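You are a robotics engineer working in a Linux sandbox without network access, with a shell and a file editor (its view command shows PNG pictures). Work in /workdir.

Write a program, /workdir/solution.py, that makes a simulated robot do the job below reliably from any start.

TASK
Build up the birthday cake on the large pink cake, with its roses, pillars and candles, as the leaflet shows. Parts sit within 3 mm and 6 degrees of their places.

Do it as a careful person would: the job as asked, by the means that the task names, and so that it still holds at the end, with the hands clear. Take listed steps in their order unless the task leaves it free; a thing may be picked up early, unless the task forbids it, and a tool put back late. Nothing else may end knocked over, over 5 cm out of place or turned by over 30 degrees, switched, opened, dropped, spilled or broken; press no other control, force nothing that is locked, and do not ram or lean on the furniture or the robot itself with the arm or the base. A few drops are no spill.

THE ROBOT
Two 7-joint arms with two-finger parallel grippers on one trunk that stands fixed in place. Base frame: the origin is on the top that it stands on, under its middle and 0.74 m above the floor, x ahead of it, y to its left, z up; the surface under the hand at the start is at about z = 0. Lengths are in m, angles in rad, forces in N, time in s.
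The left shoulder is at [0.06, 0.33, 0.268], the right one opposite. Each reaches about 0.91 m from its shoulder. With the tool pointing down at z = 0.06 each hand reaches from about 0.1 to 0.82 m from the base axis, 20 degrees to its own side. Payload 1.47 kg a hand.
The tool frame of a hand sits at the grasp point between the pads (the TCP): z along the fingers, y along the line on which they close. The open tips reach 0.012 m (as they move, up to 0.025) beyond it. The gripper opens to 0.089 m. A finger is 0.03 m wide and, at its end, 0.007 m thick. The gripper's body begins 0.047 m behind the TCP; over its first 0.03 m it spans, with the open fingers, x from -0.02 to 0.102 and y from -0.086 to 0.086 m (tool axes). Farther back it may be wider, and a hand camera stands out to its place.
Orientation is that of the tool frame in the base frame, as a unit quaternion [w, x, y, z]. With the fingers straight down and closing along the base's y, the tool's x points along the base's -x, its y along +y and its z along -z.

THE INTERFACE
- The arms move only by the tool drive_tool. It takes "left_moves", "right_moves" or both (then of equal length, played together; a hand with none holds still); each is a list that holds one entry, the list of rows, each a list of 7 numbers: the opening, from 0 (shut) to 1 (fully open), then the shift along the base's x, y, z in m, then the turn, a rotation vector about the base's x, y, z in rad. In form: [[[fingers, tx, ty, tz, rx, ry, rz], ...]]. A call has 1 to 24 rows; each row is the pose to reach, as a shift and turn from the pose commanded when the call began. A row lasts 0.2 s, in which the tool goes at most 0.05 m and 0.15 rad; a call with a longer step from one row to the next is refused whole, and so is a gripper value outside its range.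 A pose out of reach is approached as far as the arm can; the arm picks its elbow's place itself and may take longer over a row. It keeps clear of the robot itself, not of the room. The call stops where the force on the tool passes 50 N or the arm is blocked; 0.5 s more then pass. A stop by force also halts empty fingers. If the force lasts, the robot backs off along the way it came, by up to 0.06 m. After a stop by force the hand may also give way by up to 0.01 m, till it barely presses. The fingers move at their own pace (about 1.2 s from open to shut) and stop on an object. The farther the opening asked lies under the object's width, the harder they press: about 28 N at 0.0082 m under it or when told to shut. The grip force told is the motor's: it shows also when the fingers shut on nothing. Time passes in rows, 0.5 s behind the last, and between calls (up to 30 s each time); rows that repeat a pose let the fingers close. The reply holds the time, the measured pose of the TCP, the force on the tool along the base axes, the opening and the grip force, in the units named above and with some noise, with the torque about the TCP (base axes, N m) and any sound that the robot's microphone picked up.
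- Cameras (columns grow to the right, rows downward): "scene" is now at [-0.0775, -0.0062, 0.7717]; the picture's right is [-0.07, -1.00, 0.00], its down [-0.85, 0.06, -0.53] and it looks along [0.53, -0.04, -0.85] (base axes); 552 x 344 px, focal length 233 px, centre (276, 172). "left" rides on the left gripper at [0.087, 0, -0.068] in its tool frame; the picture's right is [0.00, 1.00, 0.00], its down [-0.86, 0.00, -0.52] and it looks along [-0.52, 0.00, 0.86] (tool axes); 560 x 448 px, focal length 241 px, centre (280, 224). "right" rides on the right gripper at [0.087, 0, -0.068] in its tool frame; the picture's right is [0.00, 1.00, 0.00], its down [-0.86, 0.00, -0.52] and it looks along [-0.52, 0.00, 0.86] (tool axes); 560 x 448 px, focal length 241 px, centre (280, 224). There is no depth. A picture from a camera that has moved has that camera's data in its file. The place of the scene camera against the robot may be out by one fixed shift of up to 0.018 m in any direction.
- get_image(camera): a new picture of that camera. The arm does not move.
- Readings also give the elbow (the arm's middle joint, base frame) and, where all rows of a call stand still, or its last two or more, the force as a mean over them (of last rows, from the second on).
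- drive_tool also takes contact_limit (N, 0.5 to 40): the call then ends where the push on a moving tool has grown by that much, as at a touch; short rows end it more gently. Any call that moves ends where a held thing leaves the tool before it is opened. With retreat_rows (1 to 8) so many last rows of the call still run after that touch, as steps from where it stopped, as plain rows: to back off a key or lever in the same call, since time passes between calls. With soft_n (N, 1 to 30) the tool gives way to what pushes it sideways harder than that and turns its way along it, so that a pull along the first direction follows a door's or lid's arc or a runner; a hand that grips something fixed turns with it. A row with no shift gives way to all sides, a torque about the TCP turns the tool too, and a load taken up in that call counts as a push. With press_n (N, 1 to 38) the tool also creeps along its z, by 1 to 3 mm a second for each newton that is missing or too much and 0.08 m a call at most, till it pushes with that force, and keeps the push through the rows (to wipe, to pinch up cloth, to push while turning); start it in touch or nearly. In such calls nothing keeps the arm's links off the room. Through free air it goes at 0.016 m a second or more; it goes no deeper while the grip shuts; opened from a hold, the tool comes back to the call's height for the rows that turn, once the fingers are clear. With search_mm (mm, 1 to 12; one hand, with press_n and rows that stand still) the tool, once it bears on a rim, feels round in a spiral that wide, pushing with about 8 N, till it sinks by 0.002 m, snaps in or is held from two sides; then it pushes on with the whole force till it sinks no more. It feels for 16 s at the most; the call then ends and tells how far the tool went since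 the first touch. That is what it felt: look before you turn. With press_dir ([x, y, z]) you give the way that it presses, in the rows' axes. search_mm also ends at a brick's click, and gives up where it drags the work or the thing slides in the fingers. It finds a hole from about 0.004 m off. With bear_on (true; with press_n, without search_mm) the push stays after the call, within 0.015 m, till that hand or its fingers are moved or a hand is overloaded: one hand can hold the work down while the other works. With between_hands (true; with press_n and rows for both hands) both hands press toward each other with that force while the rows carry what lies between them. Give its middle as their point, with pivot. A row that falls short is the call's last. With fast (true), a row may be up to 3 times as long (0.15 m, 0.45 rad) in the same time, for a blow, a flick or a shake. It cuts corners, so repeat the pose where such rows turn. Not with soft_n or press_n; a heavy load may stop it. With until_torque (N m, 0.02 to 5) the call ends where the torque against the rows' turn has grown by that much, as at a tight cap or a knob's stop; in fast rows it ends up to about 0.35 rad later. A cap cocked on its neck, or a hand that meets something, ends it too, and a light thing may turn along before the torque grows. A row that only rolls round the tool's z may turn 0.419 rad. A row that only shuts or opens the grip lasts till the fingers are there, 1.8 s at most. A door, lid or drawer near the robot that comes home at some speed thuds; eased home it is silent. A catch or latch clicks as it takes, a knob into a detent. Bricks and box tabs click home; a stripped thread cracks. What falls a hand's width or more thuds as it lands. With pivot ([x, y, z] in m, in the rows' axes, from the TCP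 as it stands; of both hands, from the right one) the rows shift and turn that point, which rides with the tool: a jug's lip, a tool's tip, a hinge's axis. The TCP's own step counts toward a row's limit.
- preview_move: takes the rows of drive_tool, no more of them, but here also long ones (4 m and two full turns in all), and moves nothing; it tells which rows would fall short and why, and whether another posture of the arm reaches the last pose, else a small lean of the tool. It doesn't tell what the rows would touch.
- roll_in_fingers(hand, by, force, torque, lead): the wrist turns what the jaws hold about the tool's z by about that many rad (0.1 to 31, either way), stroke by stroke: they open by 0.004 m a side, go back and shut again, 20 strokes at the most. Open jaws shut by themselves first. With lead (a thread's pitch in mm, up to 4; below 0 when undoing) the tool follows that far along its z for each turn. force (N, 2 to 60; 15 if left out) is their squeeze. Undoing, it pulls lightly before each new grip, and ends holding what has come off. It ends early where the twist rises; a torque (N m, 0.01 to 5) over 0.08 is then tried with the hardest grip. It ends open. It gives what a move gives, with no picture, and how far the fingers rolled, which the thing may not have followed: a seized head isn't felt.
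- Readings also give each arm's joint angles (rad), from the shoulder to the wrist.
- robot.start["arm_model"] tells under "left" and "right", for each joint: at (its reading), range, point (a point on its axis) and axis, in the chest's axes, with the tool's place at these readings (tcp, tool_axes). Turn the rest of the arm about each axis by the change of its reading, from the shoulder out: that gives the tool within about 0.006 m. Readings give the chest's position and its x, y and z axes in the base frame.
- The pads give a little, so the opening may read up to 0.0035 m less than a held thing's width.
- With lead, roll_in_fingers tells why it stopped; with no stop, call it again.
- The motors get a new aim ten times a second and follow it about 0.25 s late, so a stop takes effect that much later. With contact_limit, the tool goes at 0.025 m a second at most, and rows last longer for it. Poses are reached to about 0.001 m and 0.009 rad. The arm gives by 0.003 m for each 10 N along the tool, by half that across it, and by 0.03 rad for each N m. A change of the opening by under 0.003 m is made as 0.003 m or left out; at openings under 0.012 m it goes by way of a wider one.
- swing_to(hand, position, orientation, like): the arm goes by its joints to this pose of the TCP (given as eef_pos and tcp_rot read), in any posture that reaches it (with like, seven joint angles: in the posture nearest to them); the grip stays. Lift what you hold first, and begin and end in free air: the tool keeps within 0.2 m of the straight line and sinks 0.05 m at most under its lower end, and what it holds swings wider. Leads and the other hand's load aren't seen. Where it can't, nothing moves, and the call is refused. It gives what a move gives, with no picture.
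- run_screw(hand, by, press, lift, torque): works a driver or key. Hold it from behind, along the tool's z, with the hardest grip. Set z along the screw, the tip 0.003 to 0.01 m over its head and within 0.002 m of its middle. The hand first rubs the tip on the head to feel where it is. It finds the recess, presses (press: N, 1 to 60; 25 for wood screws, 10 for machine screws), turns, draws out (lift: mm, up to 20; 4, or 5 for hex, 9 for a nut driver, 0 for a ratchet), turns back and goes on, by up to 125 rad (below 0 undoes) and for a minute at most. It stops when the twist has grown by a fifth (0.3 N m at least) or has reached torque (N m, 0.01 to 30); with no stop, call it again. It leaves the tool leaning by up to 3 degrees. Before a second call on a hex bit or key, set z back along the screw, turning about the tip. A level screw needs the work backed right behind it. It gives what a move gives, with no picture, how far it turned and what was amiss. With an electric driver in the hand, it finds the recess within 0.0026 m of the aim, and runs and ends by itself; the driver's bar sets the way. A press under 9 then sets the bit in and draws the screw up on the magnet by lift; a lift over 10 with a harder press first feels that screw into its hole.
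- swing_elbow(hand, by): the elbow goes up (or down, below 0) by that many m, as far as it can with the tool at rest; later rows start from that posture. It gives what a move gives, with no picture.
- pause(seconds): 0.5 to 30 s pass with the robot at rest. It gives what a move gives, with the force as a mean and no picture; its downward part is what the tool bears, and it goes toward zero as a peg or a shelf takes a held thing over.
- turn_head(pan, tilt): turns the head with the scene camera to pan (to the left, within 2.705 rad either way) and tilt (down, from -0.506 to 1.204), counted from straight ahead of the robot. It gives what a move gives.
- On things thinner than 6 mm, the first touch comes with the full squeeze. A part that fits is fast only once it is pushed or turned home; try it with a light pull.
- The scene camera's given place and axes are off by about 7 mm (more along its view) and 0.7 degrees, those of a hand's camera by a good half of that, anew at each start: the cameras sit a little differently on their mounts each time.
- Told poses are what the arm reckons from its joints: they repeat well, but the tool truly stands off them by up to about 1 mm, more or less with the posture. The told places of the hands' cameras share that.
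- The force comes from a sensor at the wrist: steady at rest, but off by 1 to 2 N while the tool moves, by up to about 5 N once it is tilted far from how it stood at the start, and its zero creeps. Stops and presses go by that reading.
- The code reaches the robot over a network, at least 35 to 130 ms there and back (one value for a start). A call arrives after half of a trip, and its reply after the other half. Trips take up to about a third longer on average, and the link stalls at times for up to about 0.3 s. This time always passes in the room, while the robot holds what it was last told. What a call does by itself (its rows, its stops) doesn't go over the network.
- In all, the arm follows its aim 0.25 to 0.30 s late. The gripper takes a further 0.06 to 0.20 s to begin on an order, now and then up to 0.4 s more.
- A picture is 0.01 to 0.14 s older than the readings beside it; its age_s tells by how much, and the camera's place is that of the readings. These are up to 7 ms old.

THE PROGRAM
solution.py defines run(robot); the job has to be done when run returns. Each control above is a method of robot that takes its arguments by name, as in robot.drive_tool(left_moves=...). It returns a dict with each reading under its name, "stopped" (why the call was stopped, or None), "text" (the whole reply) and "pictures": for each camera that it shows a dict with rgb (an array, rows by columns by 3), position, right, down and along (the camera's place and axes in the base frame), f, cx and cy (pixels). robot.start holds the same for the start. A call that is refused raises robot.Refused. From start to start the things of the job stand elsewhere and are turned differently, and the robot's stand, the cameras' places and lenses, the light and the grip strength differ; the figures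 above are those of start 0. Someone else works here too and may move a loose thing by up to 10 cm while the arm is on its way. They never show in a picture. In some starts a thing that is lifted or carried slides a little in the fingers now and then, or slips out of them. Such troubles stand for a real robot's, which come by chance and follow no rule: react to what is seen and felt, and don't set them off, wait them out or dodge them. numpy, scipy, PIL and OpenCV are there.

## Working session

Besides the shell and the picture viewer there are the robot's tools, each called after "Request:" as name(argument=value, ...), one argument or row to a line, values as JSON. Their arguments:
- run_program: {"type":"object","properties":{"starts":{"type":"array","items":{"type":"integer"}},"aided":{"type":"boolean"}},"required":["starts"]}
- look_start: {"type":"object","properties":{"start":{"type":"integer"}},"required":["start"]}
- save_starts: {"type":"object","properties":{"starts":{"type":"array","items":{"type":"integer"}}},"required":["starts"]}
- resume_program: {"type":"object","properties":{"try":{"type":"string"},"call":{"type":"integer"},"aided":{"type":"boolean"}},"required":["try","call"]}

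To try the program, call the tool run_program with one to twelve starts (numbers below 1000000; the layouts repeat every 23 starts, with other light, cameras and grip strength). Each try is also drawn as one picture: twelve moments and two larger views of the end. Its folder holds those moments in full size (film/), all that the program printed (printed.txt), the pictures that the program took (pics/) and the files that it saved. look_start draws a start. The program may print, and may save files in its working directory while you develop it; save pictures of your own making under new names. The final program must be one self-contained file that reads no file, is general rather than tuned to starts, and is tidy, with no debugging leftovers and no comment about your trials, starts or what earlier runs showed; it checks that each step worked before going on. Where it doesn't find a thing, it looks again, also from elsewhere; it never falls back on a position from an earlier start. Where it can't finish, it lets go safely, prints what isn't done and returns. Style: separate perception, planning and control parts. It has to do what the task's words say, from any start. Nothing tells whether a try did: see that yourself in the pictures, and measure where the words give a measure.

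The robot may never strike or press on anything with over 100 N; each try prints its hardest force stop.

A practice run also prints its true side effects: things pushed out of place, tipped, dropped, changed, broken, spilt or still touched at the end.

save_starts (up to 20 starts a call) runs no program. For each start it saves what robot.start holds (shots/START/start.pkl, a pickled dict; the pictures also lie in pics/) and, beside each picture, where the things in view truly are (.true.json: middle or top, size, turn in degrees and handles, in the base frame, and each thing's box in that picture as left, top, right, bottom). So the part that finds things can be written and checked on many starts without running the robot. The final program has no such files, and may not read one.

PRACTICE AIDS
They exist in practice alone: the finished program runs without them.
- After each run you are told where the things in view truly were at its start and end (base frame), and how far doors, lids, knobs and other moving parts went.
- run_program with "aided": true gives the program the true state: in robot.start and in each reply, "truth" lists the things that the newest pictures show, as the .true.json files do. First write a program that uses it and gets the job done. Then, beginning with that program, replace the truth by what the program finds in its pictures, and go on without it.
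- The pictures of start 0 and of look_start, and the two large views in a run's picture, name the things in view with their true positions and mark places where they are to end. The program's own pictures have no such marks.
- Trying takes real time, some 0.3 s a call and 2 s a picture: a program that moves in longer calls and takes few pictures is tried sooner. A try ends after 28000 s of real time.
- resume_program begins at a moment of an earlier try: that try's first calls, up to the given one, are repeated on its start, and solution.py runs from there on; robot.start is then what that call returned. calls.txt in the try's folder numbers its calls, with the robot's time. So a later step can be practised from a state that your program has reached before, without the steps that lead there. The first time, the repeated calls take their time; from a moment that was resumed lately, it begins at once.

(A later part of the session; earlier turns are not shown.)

View /workdir/tmp/m1.png

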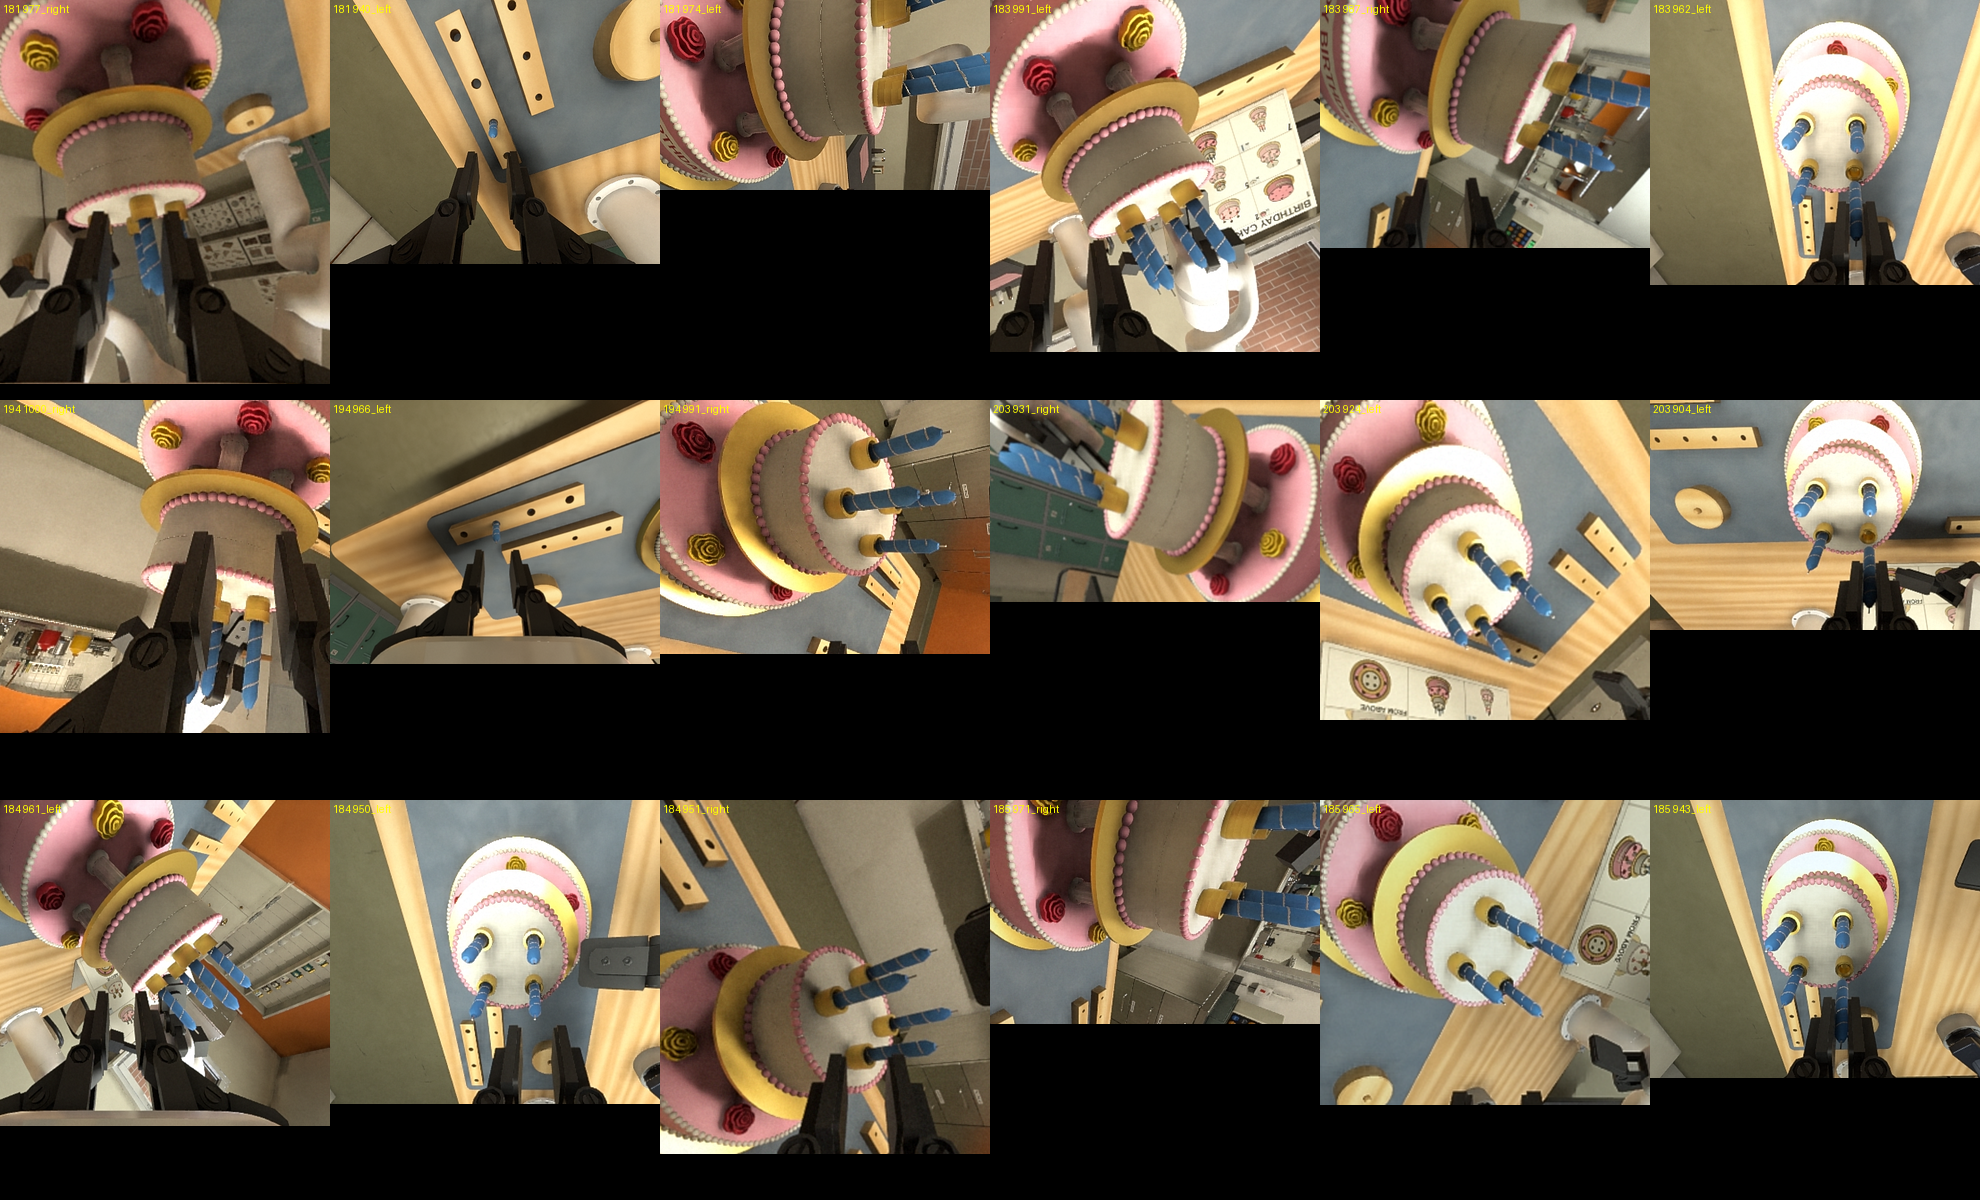

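View /workdir/tmp/m.png

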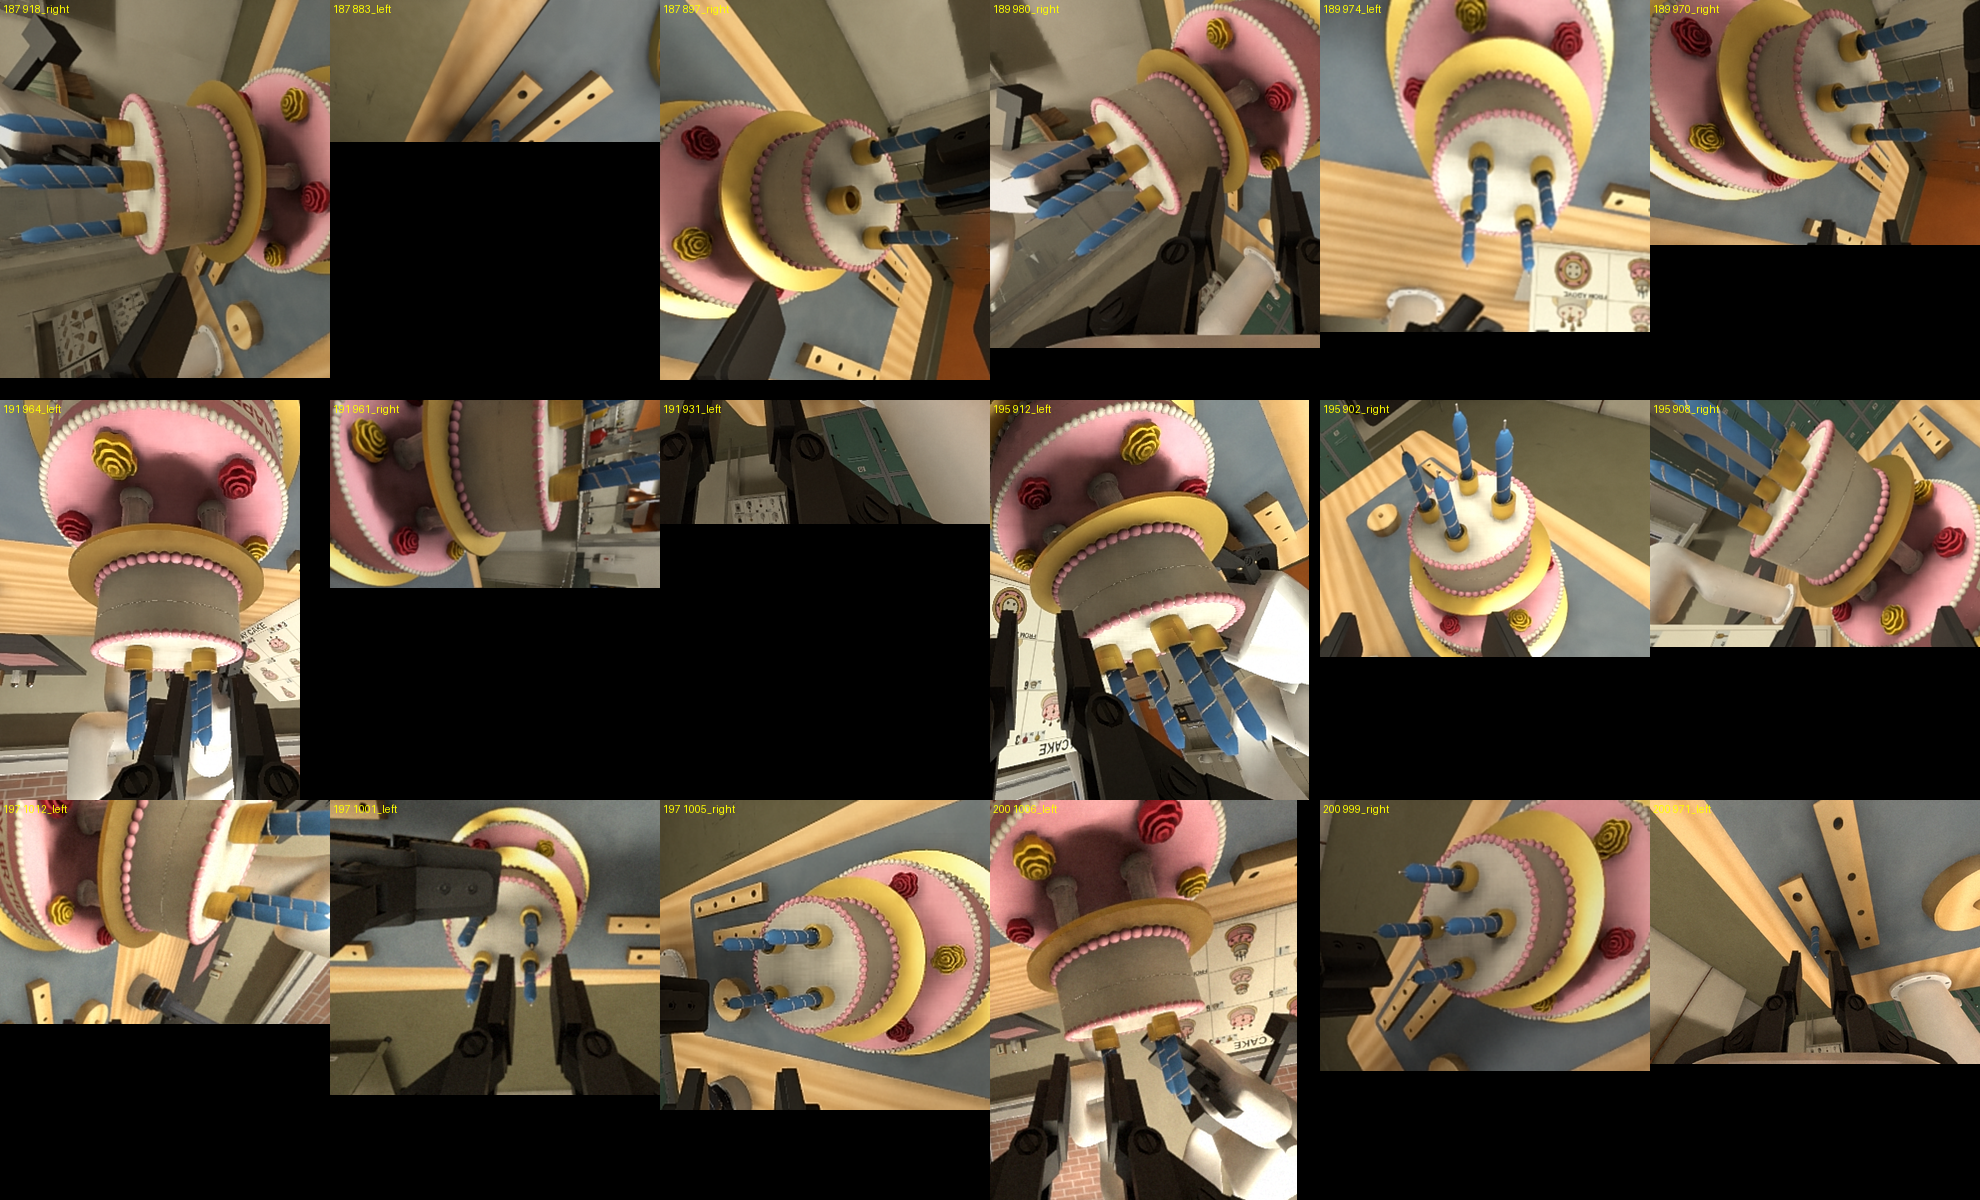

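```bash
cd /workdir; cat > tmp/t119.py <<'E'
import glob,json,numpy as np
from PIL import Image,ImageDraw
E=[(183,74),(194,616),(203,488),(184,796),(200,268)]
M=Image.new('RGB',(330*6,264*len(E)))
for r,(s,c) in enumerate(E):
    L=[l.split() for l in open(f'runs/042_start{s}/calls.txt')]
    t=''.join({'d':'d','s':'s','p':'.','g':'I','t':'T'}[l[3][0]] for l in L); print(s,t[c-45:c-1],'|',t[c-1:c+60])
    k=t[:c-1].count('I')
    ps=sorted(glob.glob(f'runs/042_start{s}/pics/*.png'),key=lambda p:int(p.split('/')[-1].split('_')[0]))[3:]
    for i,p in enumerate(ps[k-3:k+3]):
        im=Image.open(p).convert('RGB').resize((330,264),Image.LANCZOS); ImageDraw.Draw(im).text((3,3),f'{s} '+p.split('/')[-1],fill='yellow'); M.paste(im,(330*i,264*r))
M.save('tmp/m.png')
E
python3 tmp/t119.py
```

```text
183 .Iss.Is.Is.Iss.Is.Is.Iss.Is.Is.Is.Ids.Iddddd | s.Is.Is.Is.Is.Is.Is.Ids.Iddddd.ssd.Iss.Iddddddd.IIs.Is.Ids.Id
194 sssss.Iss.Iss.Is.Ids.Iddddd.ssd.Is.Idddddddd | .IIs.Iss.Iss.Is.Is.Is.Is.Is.Is.Ids.Iddddd.sssd.Is.Idddddddddd
203 s.Isss.Is.Idss.Iddddd.ss.Iss.Isd.Is.Iddddddd | .IIs.Is.Is.Is.Iss.Is.Is.Is.Is.Is.Is.Is.Is.Iddssssdd.d.IId.IId
184 dddddd.IIss.Is.Ids.Iddddd.ssssd.Is.Idddddddd | .IIsss.Iss.Is.Iss.Is.Is.Isss.Idss.Iddddd.sd.Is.Idddddddd.IIs.
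200 s.Idddddddd.IIdsdddds.Is.Idsdddds.Is.Idsdddd | s.Is.Isss.Is.Isss.Is.Iss.Is.Idsss.Iddddd.s.ddddds.Is.Ids.Iddd
```

View /workdir/tmp/m.png

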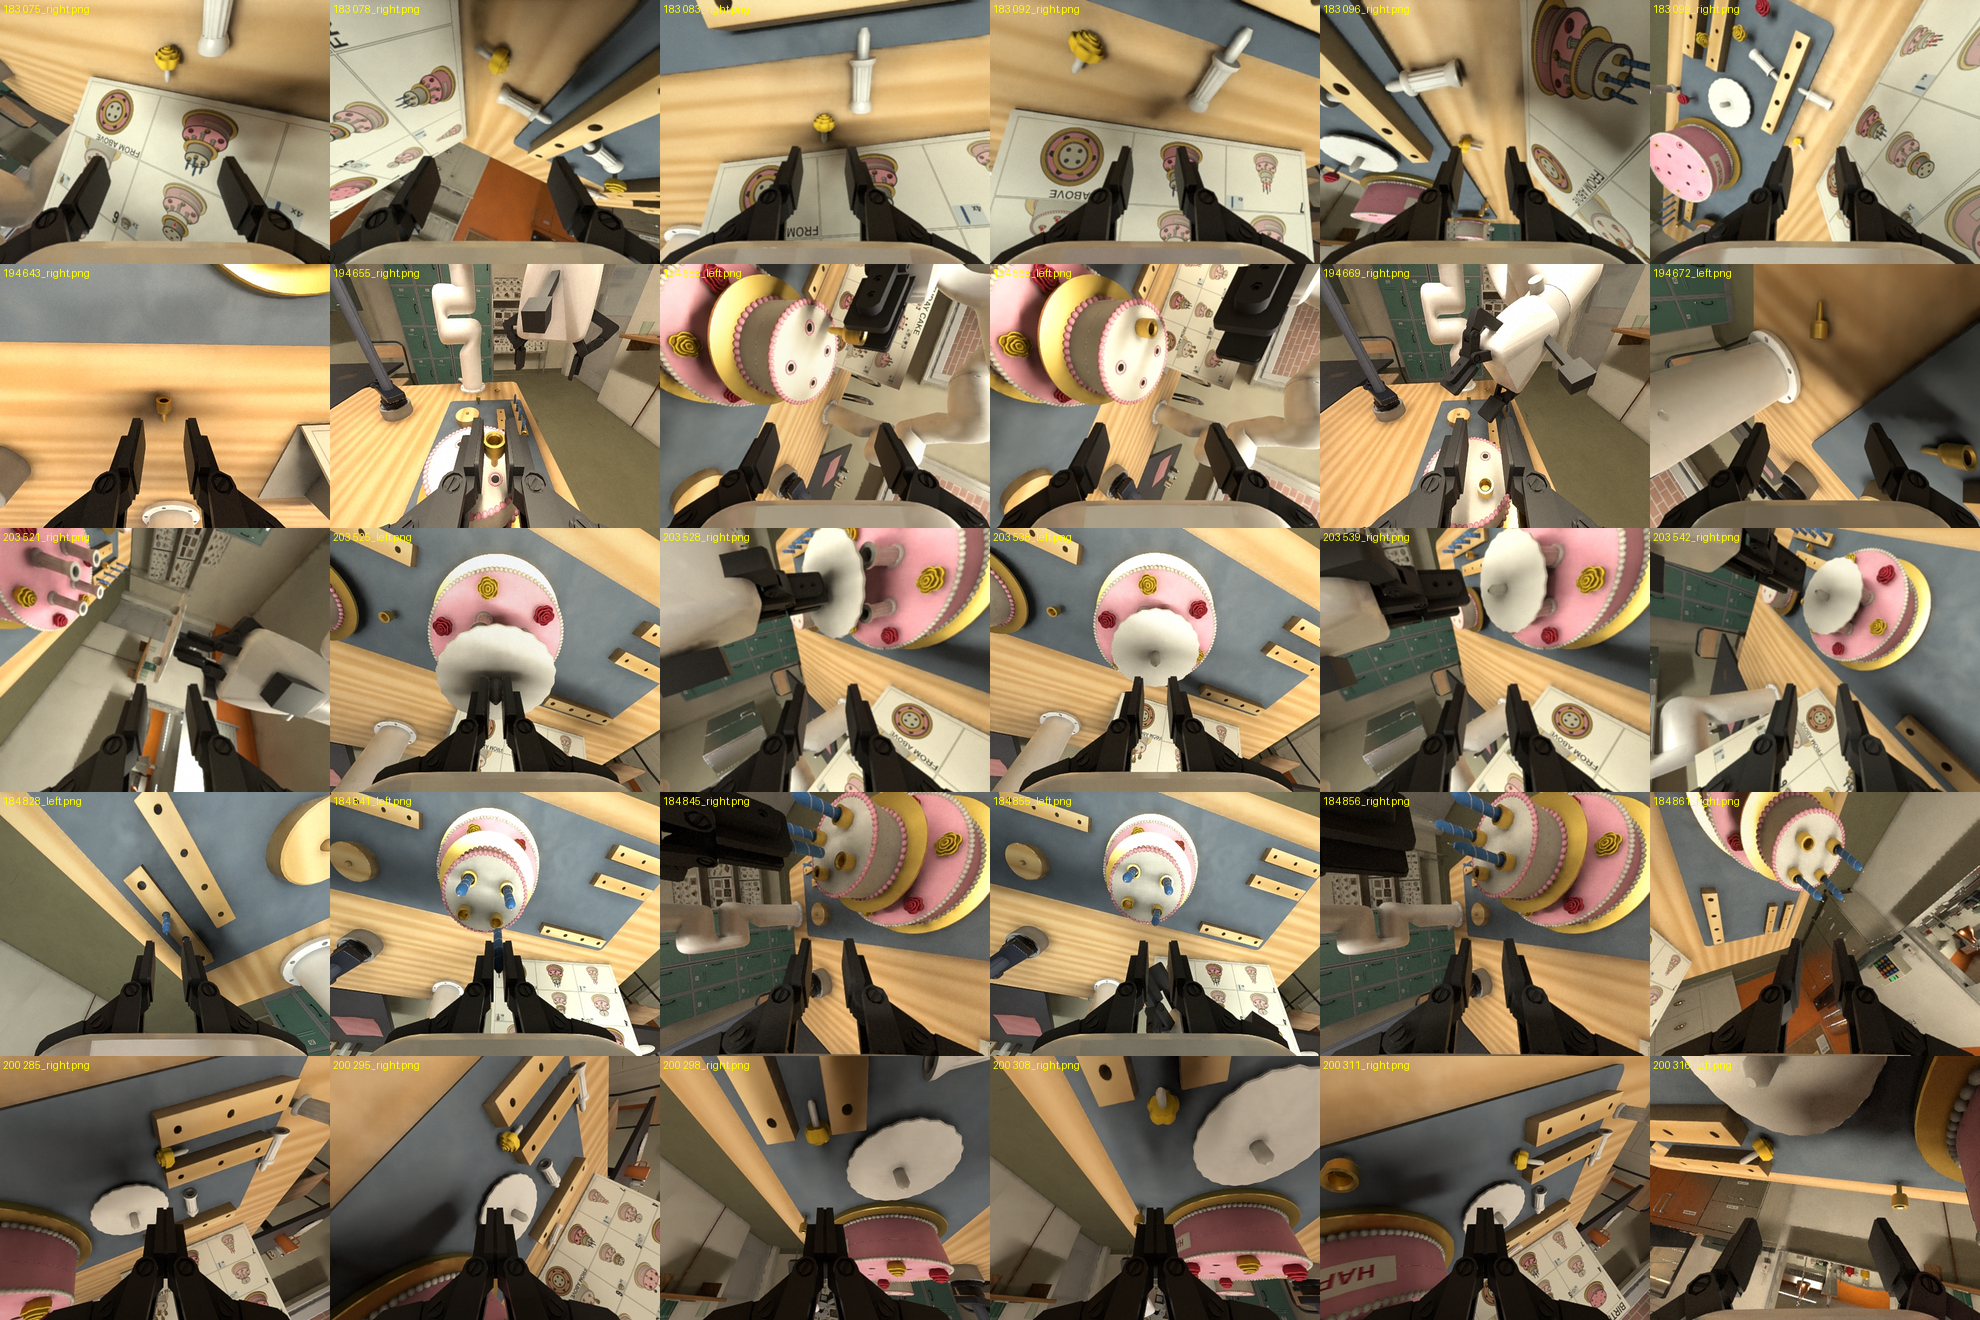

